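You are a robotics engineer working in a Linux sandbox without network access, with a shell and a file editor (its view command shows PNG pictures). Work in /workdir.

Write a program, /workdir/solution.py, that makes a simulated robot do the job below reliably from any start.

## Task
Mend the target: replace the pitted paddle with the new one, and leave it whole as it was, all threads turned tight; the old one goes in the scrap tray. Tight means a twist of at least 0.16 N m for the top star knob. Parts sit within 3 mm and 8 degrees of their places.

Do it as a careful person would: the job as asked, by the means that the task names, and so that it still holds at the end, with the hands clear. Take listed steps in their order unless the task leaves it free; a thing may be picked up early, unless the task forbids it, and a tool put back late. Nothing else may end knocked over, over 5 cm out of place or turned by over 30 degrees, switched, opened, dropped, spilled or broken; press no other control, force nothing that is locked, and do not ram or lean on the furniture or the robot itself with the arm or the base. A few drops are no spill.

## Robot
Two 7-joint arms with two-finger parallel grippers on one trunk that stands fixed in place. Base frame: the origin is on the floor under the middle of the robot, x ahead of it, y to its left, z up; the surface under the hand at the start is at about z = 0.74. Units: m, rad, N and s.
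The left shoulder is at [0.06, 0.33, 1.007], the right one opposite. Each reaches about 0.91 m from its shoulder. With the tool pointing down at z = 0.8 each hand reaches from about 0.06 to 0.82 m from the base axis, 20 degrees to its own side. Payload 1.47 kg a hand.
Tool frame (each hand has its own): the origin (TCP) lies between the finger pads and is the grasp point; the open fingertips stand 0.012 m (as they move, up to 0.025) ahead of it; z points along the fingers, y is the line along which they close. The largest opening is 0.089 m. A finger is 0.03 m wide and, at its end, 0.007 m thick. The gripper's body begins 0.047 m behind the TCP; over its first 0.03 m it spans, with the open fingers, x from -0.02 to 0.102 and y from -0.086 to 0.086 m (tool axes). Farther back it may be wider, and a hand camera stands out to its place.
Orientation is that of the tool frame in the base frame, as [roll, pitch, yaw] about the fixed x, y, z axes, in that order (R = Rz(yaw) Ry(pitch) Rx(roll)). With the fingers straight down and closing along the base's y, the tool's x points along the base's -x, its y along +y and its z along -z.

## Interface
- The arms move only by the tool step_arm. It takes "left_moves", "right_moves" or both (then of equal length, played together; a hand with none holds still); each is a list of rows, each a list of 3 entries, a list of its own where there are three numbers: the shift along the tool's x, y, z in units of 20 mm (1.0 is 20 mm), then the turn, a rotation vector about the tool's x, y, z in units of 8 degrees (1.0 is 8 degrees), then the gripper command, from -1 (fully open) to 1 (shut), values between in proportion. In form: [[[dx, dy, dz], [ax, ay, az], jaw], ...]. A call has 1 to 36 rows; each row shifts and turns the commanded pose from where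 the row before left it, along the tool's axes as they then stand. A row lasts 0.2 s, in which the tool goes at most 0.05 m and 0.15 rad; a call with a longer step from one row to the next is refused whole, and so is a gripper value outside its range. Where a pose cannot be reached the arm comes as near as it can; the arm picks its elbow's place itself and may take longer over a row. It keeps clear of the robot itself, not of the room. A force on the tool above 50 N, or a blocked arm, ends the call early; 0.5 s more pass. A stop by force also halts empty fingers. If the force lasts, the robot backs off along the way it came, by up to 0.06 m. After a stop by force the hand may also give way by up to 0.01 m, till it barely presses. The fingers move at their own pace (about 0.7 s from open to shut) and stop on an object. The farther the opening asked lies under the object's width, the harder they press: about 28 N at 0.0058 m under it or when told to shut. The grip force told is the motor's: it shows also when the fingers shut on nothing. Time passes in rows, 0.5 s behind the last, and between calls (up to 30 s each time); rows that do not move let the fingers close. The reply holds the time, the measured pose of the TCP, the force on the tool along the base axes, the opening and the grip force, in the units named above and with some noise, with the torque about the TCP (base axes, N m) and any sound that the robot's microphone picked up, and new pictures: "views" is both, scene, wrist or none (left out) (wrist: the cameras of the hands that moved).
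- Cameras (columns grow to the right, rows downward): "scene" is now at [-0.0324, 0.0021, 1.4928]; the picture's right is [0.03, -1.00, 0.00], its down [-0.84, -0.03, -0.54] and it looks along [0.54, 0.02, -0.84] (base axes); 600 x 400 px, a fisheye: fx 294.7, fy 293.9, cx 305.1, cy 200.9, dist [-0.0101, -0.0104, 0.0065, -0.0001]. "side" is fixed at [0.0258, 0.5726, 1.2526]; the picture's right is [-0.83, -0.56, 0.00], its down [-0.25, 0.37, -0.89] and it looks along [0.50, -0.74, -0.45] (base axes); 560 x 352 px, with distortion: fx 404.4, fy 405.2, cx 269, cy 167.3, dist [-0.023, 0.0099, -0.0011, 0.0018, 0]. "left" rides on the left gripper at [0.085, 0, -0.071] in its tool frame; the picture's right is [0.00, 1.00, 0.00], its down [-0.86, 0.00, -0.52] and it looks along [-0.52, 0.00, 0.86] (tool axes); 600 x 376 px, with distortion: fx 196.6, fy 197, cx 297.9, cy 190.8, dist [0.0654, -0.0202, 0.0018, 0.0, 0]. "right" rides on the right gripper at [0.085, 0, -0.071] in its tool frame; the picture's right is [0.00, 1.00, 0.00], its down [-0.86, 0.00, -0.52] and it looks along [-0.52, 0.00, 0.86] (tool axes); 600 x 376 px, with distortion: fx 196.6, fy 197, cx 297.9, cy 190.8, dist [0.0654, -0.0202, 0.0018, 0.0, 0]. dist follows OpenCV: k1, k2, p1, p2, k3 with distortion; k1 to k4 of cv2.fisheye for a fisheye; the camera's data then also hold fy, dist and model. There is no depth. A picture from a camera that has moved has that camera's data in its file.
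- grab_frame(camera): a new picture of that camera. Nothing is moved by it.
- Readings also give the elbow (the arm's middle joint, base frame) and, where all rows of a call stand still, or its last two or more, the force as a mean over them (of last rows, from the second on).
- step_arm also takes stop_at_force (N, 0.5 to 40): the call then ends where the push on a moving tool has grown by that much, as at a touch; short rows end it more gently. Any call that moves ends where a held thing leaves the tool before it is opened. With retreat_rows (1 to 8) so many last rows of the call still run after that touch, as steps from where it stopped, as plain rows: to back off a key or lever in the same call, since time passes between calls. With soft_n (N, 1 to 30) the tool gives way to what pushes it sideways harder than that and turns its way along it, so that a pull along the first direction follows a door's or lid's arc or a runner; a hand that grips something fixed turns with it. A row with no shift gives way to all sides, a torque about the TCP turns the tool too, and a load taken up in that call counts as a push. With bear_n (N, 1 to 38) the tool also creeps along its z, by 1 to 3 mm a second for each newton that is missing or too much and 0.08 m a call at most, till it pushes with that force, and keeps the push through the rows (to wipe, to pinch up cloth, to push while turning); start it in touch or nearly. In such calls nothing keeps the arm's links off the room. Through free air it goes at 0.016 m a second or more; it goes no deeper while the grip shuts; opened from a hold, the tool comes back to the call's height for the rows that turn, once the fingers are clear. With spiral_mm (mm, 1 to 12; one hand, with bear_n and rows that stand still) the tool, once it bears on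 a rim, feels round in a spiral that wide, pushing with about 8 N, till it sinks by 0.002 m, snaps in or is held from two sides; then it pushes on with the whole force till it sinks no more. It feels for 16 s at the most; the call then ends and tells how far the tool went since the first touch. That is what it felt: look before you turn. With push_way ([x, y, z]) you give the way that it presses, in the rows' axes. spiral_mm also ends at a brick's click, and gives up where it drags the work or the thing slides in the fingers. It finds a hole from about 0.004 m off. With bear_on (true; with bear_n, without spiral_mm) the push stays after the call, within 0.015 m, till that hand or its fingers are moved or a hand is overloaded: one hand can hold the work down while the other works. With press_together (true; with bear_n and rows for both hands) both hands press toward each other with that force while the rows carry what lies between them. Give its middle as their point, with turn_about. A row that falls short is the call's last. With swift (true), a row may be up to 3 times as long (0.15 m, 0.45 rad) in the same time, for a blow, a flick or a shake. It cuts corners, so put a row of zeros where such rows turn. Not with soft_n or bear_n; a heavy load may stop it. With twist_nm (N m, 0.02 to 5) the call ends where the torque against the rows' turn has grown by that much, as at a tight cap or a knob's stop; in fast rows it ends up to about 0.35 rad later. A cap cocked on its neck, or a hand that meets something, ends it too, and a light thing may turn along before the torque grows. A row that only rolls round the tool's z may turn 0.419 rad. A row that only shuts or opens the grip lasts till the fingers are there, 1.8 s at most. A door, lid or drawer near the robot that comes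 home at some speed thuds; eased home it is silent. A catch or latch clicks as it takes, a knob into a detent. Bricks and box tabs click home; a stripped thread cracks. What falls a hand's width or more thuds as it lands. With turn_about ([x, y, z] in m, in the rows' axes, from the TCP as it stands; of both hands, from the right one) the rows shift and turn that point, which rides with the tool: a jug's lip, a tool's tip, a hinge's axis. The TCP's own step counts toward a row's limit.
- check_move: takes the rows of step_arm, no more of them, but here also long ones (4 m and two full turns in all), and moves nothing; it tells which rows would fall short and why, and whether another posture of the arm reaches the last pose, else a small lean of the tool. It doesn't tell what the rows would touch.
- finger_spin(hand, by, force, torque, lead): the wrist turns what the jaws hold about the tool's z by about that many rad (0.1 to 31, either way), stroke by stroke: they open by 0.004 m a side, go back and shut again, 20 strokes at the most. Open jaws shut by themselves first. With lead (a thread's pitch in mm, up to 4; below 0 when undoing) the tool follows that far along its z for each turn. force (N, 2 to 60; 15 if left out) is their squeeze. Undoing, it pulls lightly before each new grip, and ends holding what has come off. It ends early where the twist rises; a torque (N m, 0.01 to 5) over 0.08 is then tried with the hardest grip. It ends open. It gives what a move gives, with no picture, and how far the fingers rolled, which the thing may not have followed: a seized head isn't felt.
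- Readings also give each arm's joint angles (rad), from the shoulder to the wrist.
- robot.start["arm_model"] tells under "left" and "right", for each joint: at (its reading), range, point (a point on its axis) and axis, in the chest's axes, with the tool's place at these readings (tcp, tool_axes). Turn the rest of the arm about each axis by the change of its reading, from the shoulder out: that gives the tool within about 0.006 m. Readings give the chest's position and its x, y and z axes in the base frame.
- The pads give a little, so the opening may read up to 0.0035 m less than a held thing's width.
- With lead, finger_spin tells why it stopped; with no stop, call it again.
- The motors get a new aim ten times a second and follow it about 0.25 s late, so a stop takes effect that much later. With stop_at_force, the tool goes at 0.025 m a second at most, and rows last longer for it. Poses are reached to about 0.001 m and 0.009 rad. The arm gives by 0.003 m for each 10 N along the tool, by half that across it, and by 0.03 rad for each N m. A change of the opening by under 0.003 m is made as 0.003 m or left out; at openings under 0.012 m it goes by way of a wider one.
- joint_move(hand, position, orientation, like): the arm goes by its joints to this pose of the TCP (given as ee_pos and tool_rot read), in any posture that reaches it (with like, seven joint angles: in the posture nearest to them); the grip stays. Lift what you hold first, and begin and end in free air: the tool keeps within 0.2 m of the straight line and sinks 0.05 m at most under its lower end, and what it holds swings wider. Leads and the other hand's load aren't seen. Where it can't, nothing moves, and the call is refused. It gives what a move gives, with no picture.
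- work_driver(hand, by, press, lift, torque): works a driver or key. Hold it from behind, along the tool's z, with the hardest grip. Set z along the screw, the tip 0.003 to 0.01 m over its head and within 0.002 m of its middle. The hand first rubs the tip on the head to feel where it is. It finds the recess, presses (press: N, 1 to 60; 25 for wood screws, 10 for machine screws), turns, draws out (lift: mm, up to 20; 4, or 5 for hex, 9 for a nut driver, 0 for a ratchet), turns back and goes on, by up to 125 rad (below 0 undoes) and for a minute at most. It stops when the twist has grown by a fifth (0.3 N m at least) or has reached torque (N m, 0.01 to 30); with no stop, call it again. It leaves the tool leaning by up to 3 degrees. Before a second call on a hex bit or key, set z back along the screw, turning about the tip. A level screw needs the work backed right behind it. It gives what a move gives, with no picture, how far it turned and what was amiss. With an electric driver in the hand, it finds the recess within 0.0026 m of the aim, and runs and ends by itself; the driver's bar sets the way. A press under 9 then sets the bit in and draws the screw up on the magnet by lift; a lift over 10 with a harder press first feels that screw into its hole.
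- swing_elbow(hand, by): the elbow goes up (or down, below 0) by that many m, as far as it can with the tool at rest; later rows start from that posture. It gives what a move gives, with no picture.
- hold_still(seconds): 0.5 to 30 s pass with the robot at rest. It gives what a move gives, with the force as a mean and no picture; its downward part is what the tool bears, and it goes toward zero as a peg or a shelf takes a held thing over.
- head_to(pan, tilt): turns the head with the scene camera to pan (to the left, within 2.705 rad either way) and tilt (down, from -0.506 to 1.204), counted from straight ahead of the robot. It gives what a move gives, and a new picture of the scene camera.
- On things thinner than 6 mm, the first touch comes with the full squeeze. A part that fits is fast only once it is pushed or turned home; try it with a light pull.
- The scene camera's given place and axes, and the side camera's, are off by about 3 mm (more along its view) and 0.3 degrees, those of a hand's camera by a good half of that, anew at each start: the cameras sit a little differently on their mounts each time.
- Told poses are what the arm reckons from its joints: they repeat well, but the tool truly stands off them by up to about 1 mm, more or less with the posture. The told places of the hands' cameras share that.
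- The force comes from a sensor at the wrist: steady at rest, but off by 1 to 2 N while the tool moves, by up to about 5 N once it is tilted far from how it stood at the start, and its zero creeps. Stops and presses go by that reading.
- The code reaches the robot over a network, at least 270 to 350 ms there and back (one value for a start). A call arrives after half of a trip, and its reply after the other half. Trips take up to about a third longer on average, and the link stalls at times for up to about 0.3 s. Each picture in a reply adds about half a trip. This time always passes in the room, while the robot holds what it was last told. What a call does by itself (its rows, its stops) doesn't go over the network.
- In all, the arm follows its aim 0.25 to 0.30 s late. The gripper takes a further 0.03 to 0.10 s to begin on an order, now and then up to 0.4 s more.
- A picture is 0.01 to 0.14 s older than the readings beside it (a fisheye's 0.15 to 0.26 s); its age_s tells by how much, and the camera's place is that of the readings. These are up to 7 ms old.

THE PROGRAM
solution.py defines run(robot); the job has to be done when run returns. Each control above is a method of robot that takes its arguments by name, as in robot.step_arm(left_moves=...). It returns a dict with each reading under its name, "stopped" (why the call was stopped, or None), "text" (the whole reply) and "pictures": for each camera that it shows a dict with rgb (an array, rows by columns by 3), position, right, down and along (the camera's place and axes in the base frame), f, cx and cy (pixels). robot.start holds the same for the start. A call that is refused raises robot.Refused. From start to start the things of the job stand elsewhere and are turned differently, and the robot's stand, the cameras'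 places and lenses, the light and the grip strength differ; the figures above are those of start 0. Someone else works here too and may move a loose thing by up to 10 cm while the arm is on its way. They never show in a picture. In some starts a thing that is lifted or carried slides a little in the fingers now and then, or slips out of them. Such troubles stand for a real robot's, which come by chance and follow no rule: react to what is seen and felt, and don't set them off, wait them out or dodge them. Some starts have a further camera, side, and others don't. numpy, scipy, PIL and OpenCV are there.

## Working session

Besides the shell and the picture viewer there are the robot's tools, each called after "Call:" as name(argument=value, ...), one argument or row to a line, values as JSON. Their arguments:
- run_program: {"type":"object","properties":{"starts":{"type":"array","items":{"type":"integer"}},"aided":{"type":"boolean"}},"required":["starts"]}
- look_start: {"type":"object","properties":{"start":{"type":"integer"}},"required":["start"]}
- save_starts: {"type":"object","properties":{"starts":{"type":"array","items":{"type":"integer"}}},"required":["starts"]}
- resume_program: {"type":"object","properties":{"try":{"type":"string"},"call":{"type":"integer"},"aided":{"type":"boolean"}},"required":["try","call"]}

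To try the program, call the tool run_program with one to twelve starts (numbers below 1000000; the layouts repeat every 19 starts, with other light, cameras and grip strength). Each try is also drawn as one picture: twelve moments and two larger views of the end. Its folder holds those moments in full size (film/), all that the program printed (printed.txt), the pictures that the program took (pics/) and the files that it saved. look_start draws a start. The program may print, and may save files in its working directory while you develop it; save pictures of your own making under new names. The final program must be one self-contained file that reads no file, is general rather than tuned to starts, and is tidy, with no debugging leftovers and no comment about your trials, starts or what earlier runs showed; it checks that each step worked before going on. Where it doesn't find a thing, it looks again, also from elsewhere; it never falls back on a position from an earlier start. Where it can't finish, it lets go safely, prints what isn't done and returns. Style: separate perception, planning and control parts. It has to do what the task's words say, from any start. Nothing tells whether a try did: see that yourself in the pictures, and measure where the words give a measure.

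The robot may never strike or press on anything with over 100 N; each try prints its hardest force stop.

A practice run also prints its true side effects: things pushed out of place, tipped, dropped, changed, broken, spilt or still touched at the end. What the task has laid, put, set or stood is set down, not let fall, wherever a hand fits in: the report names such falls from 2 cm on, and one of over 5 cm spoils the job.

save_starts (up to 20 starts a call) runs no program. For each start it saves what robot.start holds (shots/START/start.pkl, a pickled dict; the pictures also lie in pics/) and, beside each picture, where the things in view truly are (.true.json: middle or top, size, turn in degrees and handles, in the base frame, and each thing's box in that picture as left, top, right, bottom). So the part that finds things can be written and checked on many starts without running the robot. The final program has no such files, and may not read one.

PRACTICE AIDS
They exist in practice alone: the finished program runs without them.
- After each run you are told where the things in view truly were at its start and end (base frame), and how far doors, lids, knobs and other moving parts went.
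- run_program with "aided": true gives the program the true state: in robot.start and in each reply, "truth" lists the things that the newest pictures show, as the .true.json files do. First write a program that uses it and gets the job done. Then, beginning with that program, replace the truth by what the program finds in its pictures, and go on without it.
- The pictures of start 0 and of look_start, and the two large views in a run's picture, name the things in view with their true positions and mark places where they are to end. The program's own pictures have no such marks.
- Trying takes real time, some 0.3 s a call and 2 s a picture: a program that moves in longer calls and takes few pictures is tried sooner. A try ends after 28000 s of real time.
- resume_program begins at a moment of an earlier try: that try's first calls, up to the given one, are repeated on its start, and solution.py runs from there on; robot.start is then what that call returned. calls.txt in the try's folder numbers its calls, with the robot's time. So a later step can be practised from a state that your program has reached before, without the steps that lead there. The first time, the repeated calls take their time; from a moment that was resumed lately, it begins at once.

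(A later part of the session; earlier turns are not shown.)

```bash
cd /workdir; ls; wc -l src/*.py; cat dev/k10.py; cat build.sh
```

```text
__pycache__
build.sh
dev
dump.py
pics
runs
shots
solution.py
src
src_v1
start0
  198 src/10_geometry.py
  120 src/20_models.py
  135 src/30_views.py
  129 src/35_fit.py
  106 src/40_search.py
  167 src/45_scene.py
  187 src/50_planning.py
  139 src/60_control.py
  550 src/70_job.py
 1731 total
exec(open('/workdir/dev/pv.py').read())
D=[]
for s in (25,35,20,30,33):
    d='runs/018_start%d'%s; R=load_rec(d); C=[c for c in load_cases(d) if c[0]=='refine' and c[1][0]=='tray']
    best=max((c for c in C if len(c[1][2])==4),key=lambda c:c[3][1])
    for c in (best,C[-1]):
        sc,(name,pose,views,*_),r=open_case(R,c); D.append((views,r[0],sc.besides('tray')))
def shape(x,y,inset,lip):
    P=[]
    for s in (-1,1):
        P+=[box((s*(x-inset-0.002),s*(x-inset)),both(y-inset),(0,0.03),'red'),box(both(x-inset),(s*(y-inset-0.002),s*(y-inset)),(0,0.03),'red')]
        P+=[box((s*(x-inset-0.001),s*x),both(y-inset),(0.03-lip,0.03),'red'),box(both(x-inset),(s*(y-inset-0.001),s*y),(0.03-lip,0.03),'red')]
    return Shape(P+[box(both(x-inset),both(y-inset),(0,0.004),'red')])
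for p in [(.078,.094,.0001,.003),(.078,.094,.003,.003),(.0785,.0935,.003,.003),(.0785,.0935,.004,.003),(.078,.093,.003,.003),(.0775,.0925,.003,.003),(.079,.094,.004,.003)]:
    sh=shape(*p); o=[]
    for views,pose,oth in D:
        g=Guess(sh,pose,(4,4,.2,.05,.05,4)); fit(views,[g],oth,(3,2,1.5)); o.append(agreement(views,g,oth)[0])
    print(p,np.round(o,2),np.mean(o).round(3))
#!/bin/sh
cd /workdir; cat src/*.py > solution.py; [ "$1" = dev ] && cat dev/shim.py >> solution.py
[ -n "$2" ] && echo "_RESUME = ('$2', $3)" >> solution.py
[ -n "$EXTRA" ] && cat "$EXTRA" >> solution.py
python3 -m py_compile solution.py; wc -l solution.py
```

```bash
cd /workdir; cat src/10_geometry.py src/20_models.py
```

```text
import functools
import itertools

import cv2
import numpy as np
from scipy import ndimage
from scipy.spatial import KDTree
from scipy.spatial.transform import Rotation

# ============================================================================
# Geometry: poses are 4 x 4 matrices, lengths are metres, angles are degrees
# ============================================================================

X, Y, Z = np.eye(3)


def shift(x=0.0, y=0.0, z=0.0):
    pose = np.eye(4)
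    pose[:3, 3] = x, y, z
    return pose


def turn(axis, degrees=1.0):
    pose = np.eye(4)
    pose[:3, :3] = Rotation.from_rotvec(np.radians(degrees) * np.asarray(axis, float)).as_matrix()
    return pose


def twist(values):
    """A small motion, given as three shifts and a rotation vector."""
    return shift(*values[:3]) @ turn(values[3:])


def untwist(pose):
    return np.r_[pose[:3, 3], Rotation.from_matrix(pose[:3, :3]).as_rotvec(degrees=True)]


def inv(pose):
    return np.linalg.inv(pose)


def carry(pose, points):
    return np.asarray(points, float) @ pose[:3, :3].T + pose[:3, 3]


def unit(vectors):
    return vectors / np.maximum(np.linalg.norm(vectors, axis=-1, keepdims=True), 1e-12)


def wrap(degrees):
    return (degrees + 180.0) % 360.0 - 180.0


def heading(pose):
    """The compass direction of a pose's x axis."""
    return np.degrees(np.arctan2(pose[1, 0], pose[0, 0]))


def tilt(pose):
    """The angle between a pose's z axis and the vertical."""
    return np.degrees(np.arccos(np.clip(pose[2, 2], -1.0, 1.0)))


def level(x, y, z, yaw=0.0):
    return shift(x, y, z) @ turn(Z, yaw)


def spun(pose, degrees):
    """A pose turned on the spot about the vertical."""
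    return level(*pose[:3, 3], degrees) @ shift(*-pose[:3, 3]) @ pose


def gap(a, b):
    """Distance and angle between two poses."""
    step = untwist(inv(a) @ b)
    return np.linalg.norm(step[:3]), np.linalg.norm(step[3:])


def blend(a, b, share):
    pose = a @ turn(untwist(inv(a) @ b)[3:], share)
    pose[:3, 3] = a[:3, 3] + share * (b[:3, 3] - a[:3, 3])
    return pose


class Prism:
    """A convex polygon drawn out along z, of one material (its tint)."""

    FACES = 34

    def __init__(self, polygon, low, high, tint, place=np.eye(4)):
        count = len(polygon)
        below = np.c_[polygon, np.full(count, low)]
        above = np.c_[polygon, np.full(count, high)]
        sides = unit(np.cross(np.roll(below, -1, 0) - below, Z))
        normals = np.vstack([sides, Z, -Z]) @ place[:3, :3].T
        below, above = carry(place, below), carry(place, above)
        offsets = np.sum(normals * np.vstack([below, above[0], below[0]]), 1)
        spare = self.FACES - count - 2
        self.normals = np.vstack([normals, np.tile(normals[0], (spare, 1))])
        self.offsets = np.r_[offsets, np.full(spare, offsets[0])]
        side = np.arange(count)
        self.starts = np.vstack([above, below, below])
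        self.ends = np.vstack([np.roll(above, -1, 0), np.roll(below, -1, 0), above])
        self.between = np.c_[np.tile(side, 3), np.r_[np.full(count, count), np.full(count, count + 1), np.roll(side, 1)]]
        self.corners = np.vstack([below, above])
        self.middle = self.corners.mean(0)
        self.tint = tint

    def skin(self, spacing):
        """Points spread over the prism's surface."""
        def run(start, end):
            return np.linspace(start, end, 2 + int(np.linalg.norm(end - start, axis=-1).max() / spacing)).reshape(-1, 3)

        rims = [np.vstack([run(a, b) for a, b in zip(ring, np.roll(ring, -1, 0))]) for ring in np.split(self.corners, 2)]
        points = np.vstack([run(*rims)] + [run(rim, rim.mean(0)) for rim in rims])
        return points[np.unique(np.round(points / spacing * 1.5), axis=0, return_index=True)[1]]


def box(xs, ys, zs, tint, place=np.eye(4)):
    (x0, x1), (y0, y1) = sorted(xs), sorted(ys)
    return Prism(np.array([[x0, y0], [x1, y0], [x1, y1], [x0, y1]]), *zs, tint, place)


def cylinder(radius, low, high, tint, place=np.eye(4)):
    angles = np.linspace(0, 2 * np.pi, Prism.FACES - 2, endpoint=False)
    return Prism(1.003 * radius * np.c_[np.cos(angles), np.sin(angles)], low, high, tint, place)


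class Shape:
    """A rigid thing made of prisms."""

    def __init__(self, prisms):
        self.prisms = prisms
        self.normals = np.array([p.normals for p in prisms])
        self.offsets = np.array([p.offsets for p in prisms])
        self.corners = np.vstack([p.corners for p in prisms])
        self.tints = np.array([p.tint for p in prisms])
        self.middle = (self.corners.min(0) + self.corners.max(0)) / 2
        self.radius = np.linalg.norm(self.corners - self.middle, axis=1).max()

    def cast(self, eye, rays):
        """For each ray from the eye: how far it goes to the shape, and the tint that it meets."""
        slope = (rays @ self.normals.reshape(-1, 3).T).reshape(len(rays), *self.offsets.shape)
        slope[np.abs(slope) < 1e-9] = 1e-9
        reach = (self.offsets - self.normals @ eye) / slope
        enter = np.where(slope < 0, reach, -np.inf).max(2)
        leave = np.where(slope > 0, reach, np.inf).min(2)
        enter[(enter > leave) | (enter < 0)] = np.inf
        return enter.min(1), np.where(np.isfinite(enter.min(1)), self.tints[enter.argmin(1)], "")

    def distance(self, points):
        """How far points lie outside the shape, at the least."""
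        return np.min([(points @ p.normals.T - p.offsets).max(1) for p in self.prisms], 0)

    def outline(self, eye, spacing):
        """Points on the outlines of the prisms as the eye sees them, with outward directions and tints."""
        points, outward, tints = [], [], []
        for prism in self.prisms:
            facing = (prism.normals @ eye > prism.offsets)[prism.between]
            rim = facing[:, 0] != facing[:, 1]
            if not rim.any():
                continue
            start, run = prism.starts[rim], prism.ends[rim] - prism.starts[rim]
            sight = start + run / 2 - eye
            across = np.cross(run, unit(sight))
            length = np.linalg.norm(across, axis=1) / np.linalg.norm(sight, axis=1)
            total = np.cumsum(length)
            at = np.arange(spacing / 2, total[-1], spacing)
            edge = np.searchsorted(total, at)
            spots = start[edge] + run[edge] * (1 - (total[edge] - at) / length[edge])[:, None]
            across = unit(across[edge])
            points.append(spots)
            outward.append(across * np.sign(np.sum(across * (spots - prism.middle), 1))[:, None])
            tints += [prism.tint] * len(at)
        return np.vstack(points), np.vstack(outward), np.array(tints, dtype=self.tints.dtype)



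class Body:
    """A shape at a pose in the base frame."""

    def __init__(self, shape, pose):
        self.shape, self.pose = shape, pose

    @property
    def place(self):
        return self.pose[:3, 3]

    @property
    def middle(self):
        return carry(self.pose, self.shape.middle)

    def distance(self, points):
        result = np.linalg.norm(points - self.middle, axis=1) - self.shape.radius
        near = result < 0.05
        if near.any():
            result[near] = self.shape.distance(carry(inv(self.pose), points[near]))
        return result


# ============================================================================
# Models: the sizes of the things and of the hand
# ============================================================================

TABLE = 0.74
HUB_RADIUS, HUB_HALF, BORE_RADIUS = 0.010, 0.013, 0.005
DISC_AT, DISC_RADIUS, PLATE_HALF, ARM_HALF = 0.068, 0.0222, 0.0015, 0.006
SLEEVE_RADIUS, SLEEVE_HALF, CHAMFER = 0.009, 0.011, 0.0009
KNOB_RADIUS, KNOB_HALF, BOSS_RADIUS = 0.0168, 0.014, 0.009
POST_TOP, THREAD_PITCH, THREAD_LEAD_IN, THREAD_TURNS = 0.172, 0.00125, 0.004, 6.0
TRAY_HALF, TRAY_RIM, TRAY_FLOOR = (0.078, 0.094), 0.030, 0.004

OPEN, PALM = 0.0888, 0.047
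DOWN = turn(Y, 180)


def both(size):
    return -size, size


def tube(radius, half, tint):
    return [cylinder(radius, *both(half - CHAMFER), tint), cylinder(radius - CHAMFER, *both(half), tint),
            cylinder(BORE_RADIUS, *both(half + 0.00005), "bore")]


class Kind:
    """A sort of thing: its shape, the coloured mark to look for, the ways it can lie, and the turn that repeats it.

    A part that goes on the post has its origin in the middle of its bore, which runs along z. It is 2 * half long
    and girth wide where it is gripped."""

    def __init__(self, prisms, mark, rests, period=360, half=0.0, girth=0.0, reversible=False):
        self.shape, self.mark = Shape(prisms), Shape(mark)
        self.rests = [shift(z=TABLE) @ rest for rest in rests]
        self.period, self.half, self.girth, self.reversible = period, half, girth, reversible


def paddle_kind(tint):
    blade = [box((HUB_RADIUS - 0.001, DISC_AT - DISC_RADIUS + 0.002), both(PLATE_HALF), both(ARM_HALF), tint),
             cylinder(DISC_RADIUS, *both(PLATE_HALF), tint, shift(DISC_AT) @ turn(X, 90))]
    rests = shift(z=0.014) @ turn(Y, -7), shift(z=HUB_RADIUS) @ turn(Y, 3) @ turn(X, 90)
    return Kind(tube(HUB_RADIUS, HUB_HALF, "steel") + blade, blade,
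                [shift(z=raised) @ rest for raised in (0, 0.012) for rest in rests], 360, HUB_HALF, 2 * HUB_RADIUS, True)


def sleeve_kind():
    prisms = tube(SLEEVE_RADIUS, SLEEVE_HALF, "brass")
    rests = shift(z=SLEEVE_HALF), shift(z=SLEEVE_RADIUS) @ turn(Y, 90)
    return Kind(prisms, prisms[:1], rests, 180, SLEEVE_HALF, 2 * SLEEVE_RADIUS, True)


def knob_kind():
    top = KNOB_HALF - 0.0012
    prisms = [cylinder(BOSS_RADIUS, -KNOB_HALF, 0, "black"), cylinder(0.0142, 0, top, "black")]
    prisms += [cylinder(0.005, 0, top, "black", turn(Z, 30 + 60 * i) @ shift(KNOB_RADIUS - 0.005)) for i in range(6)]
    rests = shift(z=KNOB_HALF), shift(z=KNOB_HALF) @ turn(Y, 180), shift(z=0.016) @ turn(Y, 90)
    return Kind(prisms, prisms, rests, 360, KNOB_HALF, 2 * KNOB_RADIUS)


def stand_kind():
    base = box(both(0.075), both(0.060), (0, 0.010), "black")
    return Kind([base, cylinder(0.009, 0.010, 0.036, "black"), cylinder(0.004, 0.036, POST_TOP, "steel")],
                [base], [np.eye(4)])


def block_kind():
    plate = box(both(0.055), both(0.105), (0, 0.014), "wood")
    pegs = [cylinder(radius, 0.014, top, "wood", shift(-0.035, y))
            for y in (-0.075, 0.0, 0.075) for radius, top in ((0.009, 0.025), (0.0045, 0.050))]
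    return Kind([plate] + pegs, [plate], [np.eye(4)], 180)


def tray_kind():
    x, y = TRAY_HALF
    walls = [box((side * (x - 0.003), side * x), both(y), (0, TRAY_RIM), "red") for side in (-1, 1)]
    walls += [box(both(x), (side * (y - 0.003), side * y), (0, TRAY_RIM), "red") for side in (-1, 1)]
    return Kind(walls + [box(both(x), both(y), (0, TRAY_FLOOR), "red")],
                [box(both(x), both(y), (0, TRAY_RIM), "red")], [np.eye(4)], 180)


KINDS = {"stand": stand_kind(), "block": block_kind(), "tray": tray_kind(), "knob": knob_kind(),
         "white paddle": paddle_kind("white"), "yellow paddle": paddle_kind("yellow"),
         "pitted paddle": paddle_kind("orange"), "new paddle": paddle_kind("orange"),
         "lower sleeve": sleeve_kind(), "upper sleeve": sleeve_kind()}

# Where each part sits on the stand, from the bottom up.
SEATS = {"white paddle": shift(z=0.049), "lower sleeve": shift(z=0.073), "pitted paddle": level(0, 0, 0.097, 180),
         "upper sleeve": shift(z=0.121), "yellow paddle": shift(z=0.145), "knob": shift(z=0.174)}
AS_FOUND = tuple(SEATS)
AS_MENDED = tuple(name.replace("pitted", "new") for name in SEATS)
SEATS["new paddle"] = SEATS["pitted paddle"]


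def is_paddle(name):
    return name.endswith("paddle")


def tip_reach(width):
    """How far the fingertips stand ahead of the tool's origin; they swing on a parallel linkage."""
    return np.sqrt(0.055 ** 2 - (width / 2 - 0.009) ** 2) - 0.0297


@functools.lru_cache(maxsize=None)
def hand_shape(width):
    """The two fingers, then the palm, the wrist and the camera's bracket, drawn out backwards."""
    tip, half = tip_reach(width), width / 2
    finger = np.array([[half, tip], [half, tip - 0.075], [half + 0.042, tip - 0.075], [half + 0.007, tip]])
    upright = turn(Z, 90) @ turn(X, 90)
    return Shape([Prism(finger, *both(0.015), "hand", turn(Z, side) @ upright) for side in (0, 180)] + [
        box(both(0.021), both(half + 0.042), (-0.2, -PALM), "hand"),
        cylinder(0.045, -0.2, -0.077, "hand"),
        box((0.03, 0.103), both(0.035), (-0.2, -PALM), "hand")])


@functools.lru_cache(maxsize=None)
def hand_skin(width):
    prisms = hand_shape(width).prisms
    return np.vstack([p.skin(0.004) for p in prisms[:2]] + [p.skin(0.012) for p in prisms[2:]])
```

```bash
cd /workdir; cat src/30_views.py src/35_fit.py src/40_search.py
```

```text
# ============================================================================
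# Perception: pictures and their colours
# ============================================================================

# Hue, its tolerance, and the least saturation of each coloured material.
HUES = {"red": (0.5, 5, 0.40), "orange": (17, 5, 0.42), "wood": (31.5, 4, 0.25),
        "brass": (46, 11, 0.30), "yellow": (46.5, 4, 0.45)}


def ramp(values, zero, one):
    return np.clip((values - zero) / (one - zero), 0.0, 1.0)


def sample(image, pixels):
    """Bilinear samples of an image at an array of pixels."""
    flat = np.asarray(pixels, np.float32).reshape(-1, 2)
    count = len(flat)
    flat = np.vstack([flat, np.zeros((-count % 1024 or 1024, 2), np.float32)]).reshape(-1, 1024, 2)
    values = cv2.remap(image, flat, None, cv2.INTER_LINEAR)
    return values.reshape(-1, *image.shape[2:])[:count].reshape(*pixels.shape[:-1], *image.shape[2:])


def without_cast(rgb):
    """The picture balanced so that its commonest light colour is grey."""
    colours = rgb[::4, ::4].reshape(-1, 3)
    logs = np.log(colours[(colours.mean(1) > 50) & (colours.max(1) < 250)] + 4.0)
    chroma, cast = logs - logs.mean(1, keepdims=True), np.zeros(3)
    for width in (0.15, 0.1, 0.06, 0.04):
        weights = np.exp(-0.5 * np.sum((chroma - cast) ** 2, 1) / width ** 2) + 1e-12
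        cast = weights @ chroma / weights.sum()
    return (rgb / np.exp(cast)).astype(np.float32)


def first_hit(bodies, eye, points):
    """Range and tint of what the eye meets first on its way through each point."""
    ranges, tints = np.full(len(points), np.inf), np.full(len(points), "", dtype="U8")
    for body in bodies:
        back = inv(body.pose)
        origin = carry(back, eye)
        rays = unit(carry(back, points) - origin)
        near = np.linalg.norm(np.cross(rays, body.shape.middle - origin), axis=1) < body.shape.radius
        if near.any():
            reach, tint = body.shape.cast(origin, rays[near])
            closer = reach < ranges[near]
            index = np.flatnonzero(near)[closer]
            ranges[index], tints[index] = reach[closer], tint[closer]
    return ranges, tints


def camera_pose(picture):
    pose = shift(*picture["position"])
    axes = np.column_stack([picture[key] for key in ("right", "down", "along")])
    pose[:3, :3] = Rotation.from_matrix(axes).as_matrix()
    return pose


class View:
    """One picture from a hand's camera; mount is how the camera truly sits against its told place."""

    def __init__(self, picture, mount, hand):
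        self.rgb = without_cast(np.asarray(picture["rgb"], np.float32))
        self.told = camera_pose(picture)
        self.pose = self.told @ mount
        self.focal = np.array([picture["f"], picture.get("fy", picture["f"])])
        self.centre = np.array([picture["cx"], picture["cy"]])
        self.dist = np.r_[np.asarray(picture.get("dist", []), float), np.zeros(5)]
        self.hands, self.likenesses = [hand], {}
        self.rgb *= 128 / self.table_brightness()
        self.smooth = cv2.GaussianBlur(np.dstack([self.rgb, 400 * (self.rgb.mean(2) / 255) ** 2]), (0, 0), 0.6)

    @property
    def eye(self):
        return self.pose[:3, 3]

    def stretch(self, r):
        """How much the lens scales a ray that runs r off its axis for each unit along it."""
        k = self.dist
        return 1 + r * r * (k[0] + r * r * (k[1] + r * r * k[4]))

    def project(self, points):
        """Pixels of points in the base frame; points that the camera cannot see land far outside."""
        local = carry(inv(self.pose), points)
        depth = np.maximum(local[..., 2], 1e-6)
        x, y = local[..., 0] / depth, local[..., 1] / depth
        r = np.clip(np.hypot(x, y), 1e-9, 100)
        scale, (p, q) = self.stretch(r), self.dist[2:4]
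        u = x * scale + 2 * p * x * y + q * (r * r + 2 * x * x)
        v = y * scale + 2 * q * x * y + p * (r * r + 2 * y * y)
        return np.where((r < 1.75)[..., None], np.stack([u, v], -1) * self.focal + self.centre, -1000.0)

    def inside(self, pixels, margin=2):
        rows, columns = self.rgb.shape[:2]
        return np.all((pixels > margin) & (pixels < np.array([columns, rows]) - 1 - margin), -1)

    def table_brightness(self):
        pixels = self.project(np.mgrid[0.25:0.65:0.01, -0.5:0.3:0.01, TABLE:TABLE:1j].reshape(3, -1).T)
        colours = sample(self.rgb, pixels[self.inside(pixels)])
        grey = colours.mean(1)[np.ptp(colours, axis=1) < 0.15 * colours.mean(1)]
        if len(grey) < 30:
            grey = self.rgb.mean(2)
        return np.median(grey[grey > 0.6 * np.percentile(grey, 80)])

    def likeness(self, tint):
        """For each pixel, from 0 to 1, how much it looks like that material."""
        if tint not in self.likenesses:
            self.likenesses[tint] = self.classify(tint)
        return self.likenesses[tint]

    def classify(self, tint):
        rgb = self.smooth[..., :3]
        red, green, blue = np.moveaxis(rgb, 2, 0)
        value = rgb.max(2) / 128
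        saturation = np.ptp(rgb, axis=2) / (rgb.max(2) + 8)
        if tint == "black":
            return ramp(value, 0.68, 0.55) * ramp(saturation, 0.3, 0.2)
        if tint == "table":
            steepness = ndimage.gaussian_gradient_magnitude(value, 1.0)
            return (ramp(value, 0.55, 0.65) * ramp(value, 1.55, 1.4) * ramp(saturation, 0.17, 0.11)
                    * ramp(steepness, 0.03, 0.018))
        hue, tolerance, least = HUES[tint]
        off = np.abs(np.degrees(np.arctan2(3 ** 0.5 * (green - blue), 2 * red - green - blue)) - hue)
        return ramp(off, 1.6 * tolerance, tolerance) * ramp(saturation, 0.6 * least, least)

    def clear_of(self, bodies):
        """1 where the picture shows neither the hand nor one of the bodies, else 0."""
        rows, columns = self.rgb.shape[:2]
        flat = (np.mgrid[1:rows:3, 1:columns:3][::-1].transpose(1, 2, 0) - self.centre) / self.focal
        radii = np.linspace(1e-6, 1.75, 100)
        seen = np.linalg.norm(flat, axis=2, keepdims=True) + 1e-9
        rays = np.dstack([flat / seen * np.interp(seen, radii * self.stretch(radii), radii), np.ones_like(seen)])
        ranges, _ = first_hit(self.hands + list(bodies), self.eye, carry(self.pose, rays.reshape(-1, 3)))
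        clear = np.isinf(ranges).reshape(seen.shape[:2]).astype(np.float32)
        return cv2.erode(cv2.resize(clear, (columns, rows), interpolation=cv2.INTER_NEAREST), np.ones((7, 7)))


# ============================================================================
# Perception: shapes fitted to the edges in the pictures
# ============================================================================

# For each tint, the mix of red, green, blue and linear brightness in which it stands out from what is around it.
CONTRAST = {"orange": (1, -1, 0, 0), "red": (1, -1, 0, 0), "yellow": (0.3, 0.7, -1, 0), "brass": (0.7, 0.3, -1, 0),
            "wood": (1, 0, -1, 0), "black": (0, 0, 0, -1), "bore": (0, 0, 0, -1),
            "steel": (0.33, 0.34, 0.33, 0), "white": (0.33, 0.34, 0.33, 0)}
AGAINST = {(tint, "red"): (0, 1, -1, 0) for tint in ("orange", "yellow", "brass")}
EITHER_WAY = ("steel", "white")
NUDGES = np.array([1e-4] * 3 + [0.02] * 3)


class Edges:
    """The visible outline of one body in one view, and where the picture shows it."""

    def __init__(self, view, body, others, span):
        eye, pixel = view.eye, 1.0 / view.focal[0]
        local, outward, tint = body.shape.outline(carry(inv(body.pose), eye), 2.0 * pixel)
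        points, outward = carry(body.pose, local), outward @ body.pose[:3, :3].T
        distance = np.linalg.norm(points - eye, axis=1)
        step = outward * (distance * pixel)[:, None]
        keep = view.inside(view.project(points), span + 2)
        tint, points, distance, step = (a[keep] for a in (tint, points, distance, step))
        bodies = [body] + others + view.hands
        _, inner = first_hit(bodies, eye, points - 0.3 * step)
        behind, outer = first_hit(bodies, eye, points + 1.2 * step)
        front, _ = first_hit(bodies, eye, points)
        keep = (inner == tint) & (outer != tint) & (behind > distance - 0.004) & (front > distance - 0.004)
        keep &= (tint != "black") | (outer != "hand")
        self.points, self.tint, step = points[keep], tint[keep], step[keep]
        self.mix = np.array([AGAINST.get(pair, CONTRAST[pair[0]]) for pair in zip(self.tint, outer[keep])])
        pixels = view.project(self.points)
        along = view.project(self.points + np.cross(step, unit(self.points - eye))) - pixels
        self.normal = unit(along[:, ::-1] * (1, -1))
        self.normal *= np.sign(np.sum(self.normal * (view.project(self.points + step) - pixels), 1))[:, None]
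        self.view, self.pixels, self.span = view, pixels, span
        self.offset, self.strength = self.search() if len(pixels) else (np.zeros(0), np.zeros(0))

    def search(self):
        """The nearest clear edge along each normal, and how strong it is."""
        at = np.arange(-np.ceil(self.span) - 1.0, np.ceil(self.span) + 1.01, 0.5)
        line = self.pixels[:, None] + at[:, None] * self.normal[:, None]
        side = (self.normal[:, ::-1] * (1, -1))[:, None]
        colours = sum(sample(self.view.smooth, line + k * side) for k in (-0.8, 0.0, 0.8)) / 3
        profile = np.einsum("nkc,nc->nk", colours, self.mix)
        slope, at = profile[:, :-2] - profile[:, 2:], at[2:-2]
        slope = np.where(np.isin(self.tint, EITHER_WAY)[:, None], np.abs(slope), slope)
        left, middle, right = slope[:, :-2], slope[:, 1:-1], slope[:, 2:]
        peaks = np.where((middle >= left) & (middle > right), middle, 0.0)
        best = np.argmax(peaks * np.exp(-0.5 * (at / (0.7 * self.span)) ** 2), 1)
        rows = np.arange(len(best))
        a, b, c = left[rows, best], middle[rows, best], right[rows, best]
        fine = np.clip(0.25 * (a - c) / np.minimum(a - 2 * b + c, -1e-6), -0.25, 0.25)
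        return at[best] + fine, np.maximum(peaks[rows, best], 0.0)

    @property
    def trust(self):
        return np.where(np.isin(self.tint, EITHER_WAY), 0.25, 1.0)

    @property
    def weight(self):
        clear = self.strength ** 2 / (self.strength ** 2 + 6.0 ** 2)
        return self.trust * clear / (1 + (self.offset / max(0.35 * self.span, 0.5)) ** 2)

    def slopes(self, frame):
        """How the outline's pixels move along their normals as the body moves along and about a frame's axes."""
        moved = [carry(frame @ twist(nudge) @ inv(frame), self.points) for nudge in np.diag(NUDGES)]
        return np.sum((self.view.project(np.array(moved)) - self.pixels) * self.normal, 2).T / NUDGES


class Guess(Body):
    """A body whose pose is uncertain by so many millimetres and degrees, along and about the given axes."""

    def __init__(self, shape, pose, spread, axes=np.eye(4)):
        super().__init__(shape, pose)
        self.first, self.frame = pose, axes.copy()
        self.frame[:3, 3] = pose[:3, 3]
        self.spread = np.array(spread, float) * [1e-3, 1e-3, 1e-3, 1, 1, 1]
        self.moved = np.zeros(6)

    def move(self, step):
        self.moved += step
        self.pose = self.frame @ twist(self.moved) @ inv(self.frame) @ self.first


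def fit(views, guesses, others=(), spans=(6, 4, 3, 2, 1.5, 1.5), mount=None):
    """Moves the guesses till their outlines lie on the views' edges.

    With mount, a guess of the camera's place on its hand, the views' cameras are moved along with it."""
    unknowns = list(guesses) + ([mount] if mount else [])
    stiffness = np.concatenate([guess.spread for guess in unknowns]) ** -2.0
    for span in spans:
        matrix, pull = np.diag(stiffness), -stiffness * np.concatenate([guess.moved for guess in unknowns])
        for view in views:
            for index, guess in enumerate(guesses):
                edges = Edges(view, guess, [g for g in guesses if g is not guess] + list(others), span)
                slopes = np.zeros((len(edges.offset), len(stiffness)))
                slopes[:, 6 * index:6 * index + 6] = edges.slopes(shift(*guess.place - guess.frame[:3, 3]) @ guess.frame)
                if mount:
                    slopes[:, -6:] = -edges.slopes(view.pose)
                matrix += slopes.T @ (slopes * edges.weight[:, None])
                pull += slopes.T @ (edges.offset * edges.weight)
        for guess, step in zip(unknowns, np.linalg.solve(matrix, pull).reshape(-1, 6)):
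            guess.move(step)
        for view in views if mount else ():
            view.pose = view.told @ mount.pose


def agreement(views, body, others=()):
    """The share of a body's visible outline that lies on clear edges in the views, and how long that outline is."""
    edges = [Edges(view, body, list(others), 2.5) for view in views]
    matched = sum(e.trust @ (ramp(e.strength, 1.5, 4.0) * ramp(np.abs(e.offset), 1.8, 0.9)) for e in edges)
    length = sum(e.trust.sum() for e in edges)
    return matched / max(length, 8.0), length


def colour_match(views, body, mark, others):
    """How much of a body's coloured mark, where it is in sight, has its colour in the views."""
    tint, shades = mark.tints[0], []
    points = carry(body.pose, np.vstack([p.middle + 0.7 * (p.skin(mark.radius / 6) - p.middle) for p in mark.prisms]))
    for view in views:
        pixels = view.project(points)
        own, seen = first_hit([body], view.eye, points)
        front, _ = first_hit(list(others) + view.hands, view.eye, points)
        shades += sample(view.likeness(tint), pixels[view.inside(pixels) & (seen == tint) & (own < front)]).tolist()
    return np.mean(shades) if shades else 0.0


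# ============================================================================
# Perception: the search for things on the table
# ============================================================================

WORK_AREA = (0.12, 0.86), (-0.72, 0.40)


class Plan:
    """A grid over a part of the table, onto which the views are projected."""

    def __init__(self, views, known, area=WORK_AREA, cell=0.003):
        self.views, self.cell = views, cell
        self.clear = [view.clear_of(known) for view in views]
        self.corner = np.array([area[0][0], area[1][0]])
        self.grid = np.dstack(np.meshgrid(*(np.arange(*span, cell) for span in area), indexing="ij"))

    def at(self, height):
        return np.dstack([self.grid, np.full(self.grid.shape[:2], height)])

    def layers(self, tint, heights):
        """For each height, how well all the views that see a cell agree that it is of that tint."""
        images = [np.dstack([view.likeness(tint), clear]) for view, clear in zip(self.views, self.clear)]
        result = {}
        for height in heights:
            points = self.at(height)
            total, count = 0.0, 0.0
            for view, image in zip(self.views, images):
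                likeness, clear = np.moveaxis(sample(image, view.project(points)), 2, 0)
                total, count = total + clear * np.log(0.08 + 0.92 * likeness), count + clear
            needed = min(len(self.views), 2) - 0.5
            result[height] = np.where(count > needed, np.exp(total / np.maximum(count, 0.5)), 0.08).astype(np.float32)
        return result

    def cells(self, points):
        cells = np.round((np.asarray(points)[..., :2] - self.corner) / self.cell).astype(int)
        return tuple(np.moveaxis(np.clip(cells, 0, np.array(self.grid.shape[:2]) - 1), -1, 0))

    def search(self, marks, rests, period, count):
        """The likeliest poses, best first, of a thing that lies in one of its rests; marks are its coloured parts."""
        probes = [[probe for mark in marks for probe in self.probes(mark, rest)] for rest in rests]
        border = int(max(np.abs(point[:2]).max() for each in probes for _, point, _ in each) * 1.5 / self.cell) + 1
        layers = {}
        for tint in {tint for tint, _, _ in probes[0]}:
            heights = {point[2] for each in probes for other, point, _ in each if other == tint}
            layers[tint] = {h: np.pad(layer, border, "edge") for h, layer in self.layers(tint, heights).items()}
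        rows, columns = self.grid.shape[:2]
        found = []
        for rest, each in zip(rests, probes):
            for yaw in np.arange(0, period, 10):
                score, spin = np.zeros((rows, columns), np.float32), turn(Z, yaw)[:2, :2]
                for tint, point, weight in each:
                    i, j = np.round(spin @ point[:2] / self.cell).astype(int) + border
                    score += weight * layers[tint][point[2]][i:i + rows, j:j + columns]
                for _ in range(2):
                    i, j = np.unravel_index(score.argmax(), score.shape)
                    found.append((score[i, j] / len(marks), level(*self.grid[i, j], 0, yaw) @ rest))
                    score[max(i - border, 0):i + border, max(j - border, 0):j + border] = 0
        poses = []
        for score, pose in sorted(found, key=lambda entry: -entry[0]):
            gaps = np.array([gap(pose, other) for other in poses]).reshape(-1, 2)
            crowded = np.sum(gaps[:, 0] < border * self.cell) >= count - 2
            if score > 0.1 and len(poses) < count and not crowded and not np.all(gaps < (0.02, 25), 1).any():
                poses.append(pose)
        return poses

    @staticmethod
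    def probes(mark, rest):
        """Tint, place and weight of points within a mark, which count for it, and beside it, which count against."""
        spacing = mark.shape.radius / 8
        within = np.vstack([p.middle + 0.9 * (p.skin(spacing) - p.middle) for p in mark.shape.prisms])
        within = carry(rest @ mark.pose, within)
        ring = (0.004 + 0.9 * spacing) * np.array([turn(Z, a)[:3, 0] for a in range(0, 360, 45)])
        beside = (within[:, None] + ring).reshape(-1, 3)
        apart, _ = KDTree(within[:, :2]).query(beside[:, :2])
        beside = beside[apart > 0.85 * np.linalg.norm(ring[0])]
        probes = []
        for points, weight in ((within, 1.0), (beside, -0.7)):
            points = points[np.random.default_rng(0).permutation(len(points))[:max(50, int(1200 * mark.shape.radius))]]
            points[:, 2] = np.round(points[:, 2] / 0.005) * 0.005
            probes += [(mark.shape.tints[0], point, weight / len(points)) for point in points]
        return probes


class Clutter(Plan):
    """The low things without a model that stand round a place: where no view shows the table behind."""

    HEIGHT = 0.02

    def __init__(self, views, known, middle):
        super().__init__(views, known, [(value - 0.1, value + 0.1) for value in middle[:2]], 0.001)
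        images = [np.dstack([view.likeness("table") * clear, clear]) for view, clear in zip(views, self.clear)]
        covered = True
        for share in (0.1, 0.75):
            points = self.at(TABLE + share * self.HEIGHT)
            seen = np.max([sample(image, view.project(points)) for view, image in zip(views, images)], 0)
            covered &= (seen[..., 0] < 0.3) & (seen[..., 1] > 0.5)
        covered = ndimage.binary_opening(covered, iterations=3)
        covered = ndimage.binary_fill_holes(ndimage.binary_closing(covered, np.ones((9, 9))))
        self.room = (ndimage.distance_transform_edt(~covered) - ndimage.distance_transform_edt(covered)) * self.cell
        if not covered.any():
            self.room[:] = 0.1

    def distance(self, points):
        return np.maximum(self.room[self.cells(points)], points[:, 2] - TABLE - self.HEIGHT)
```

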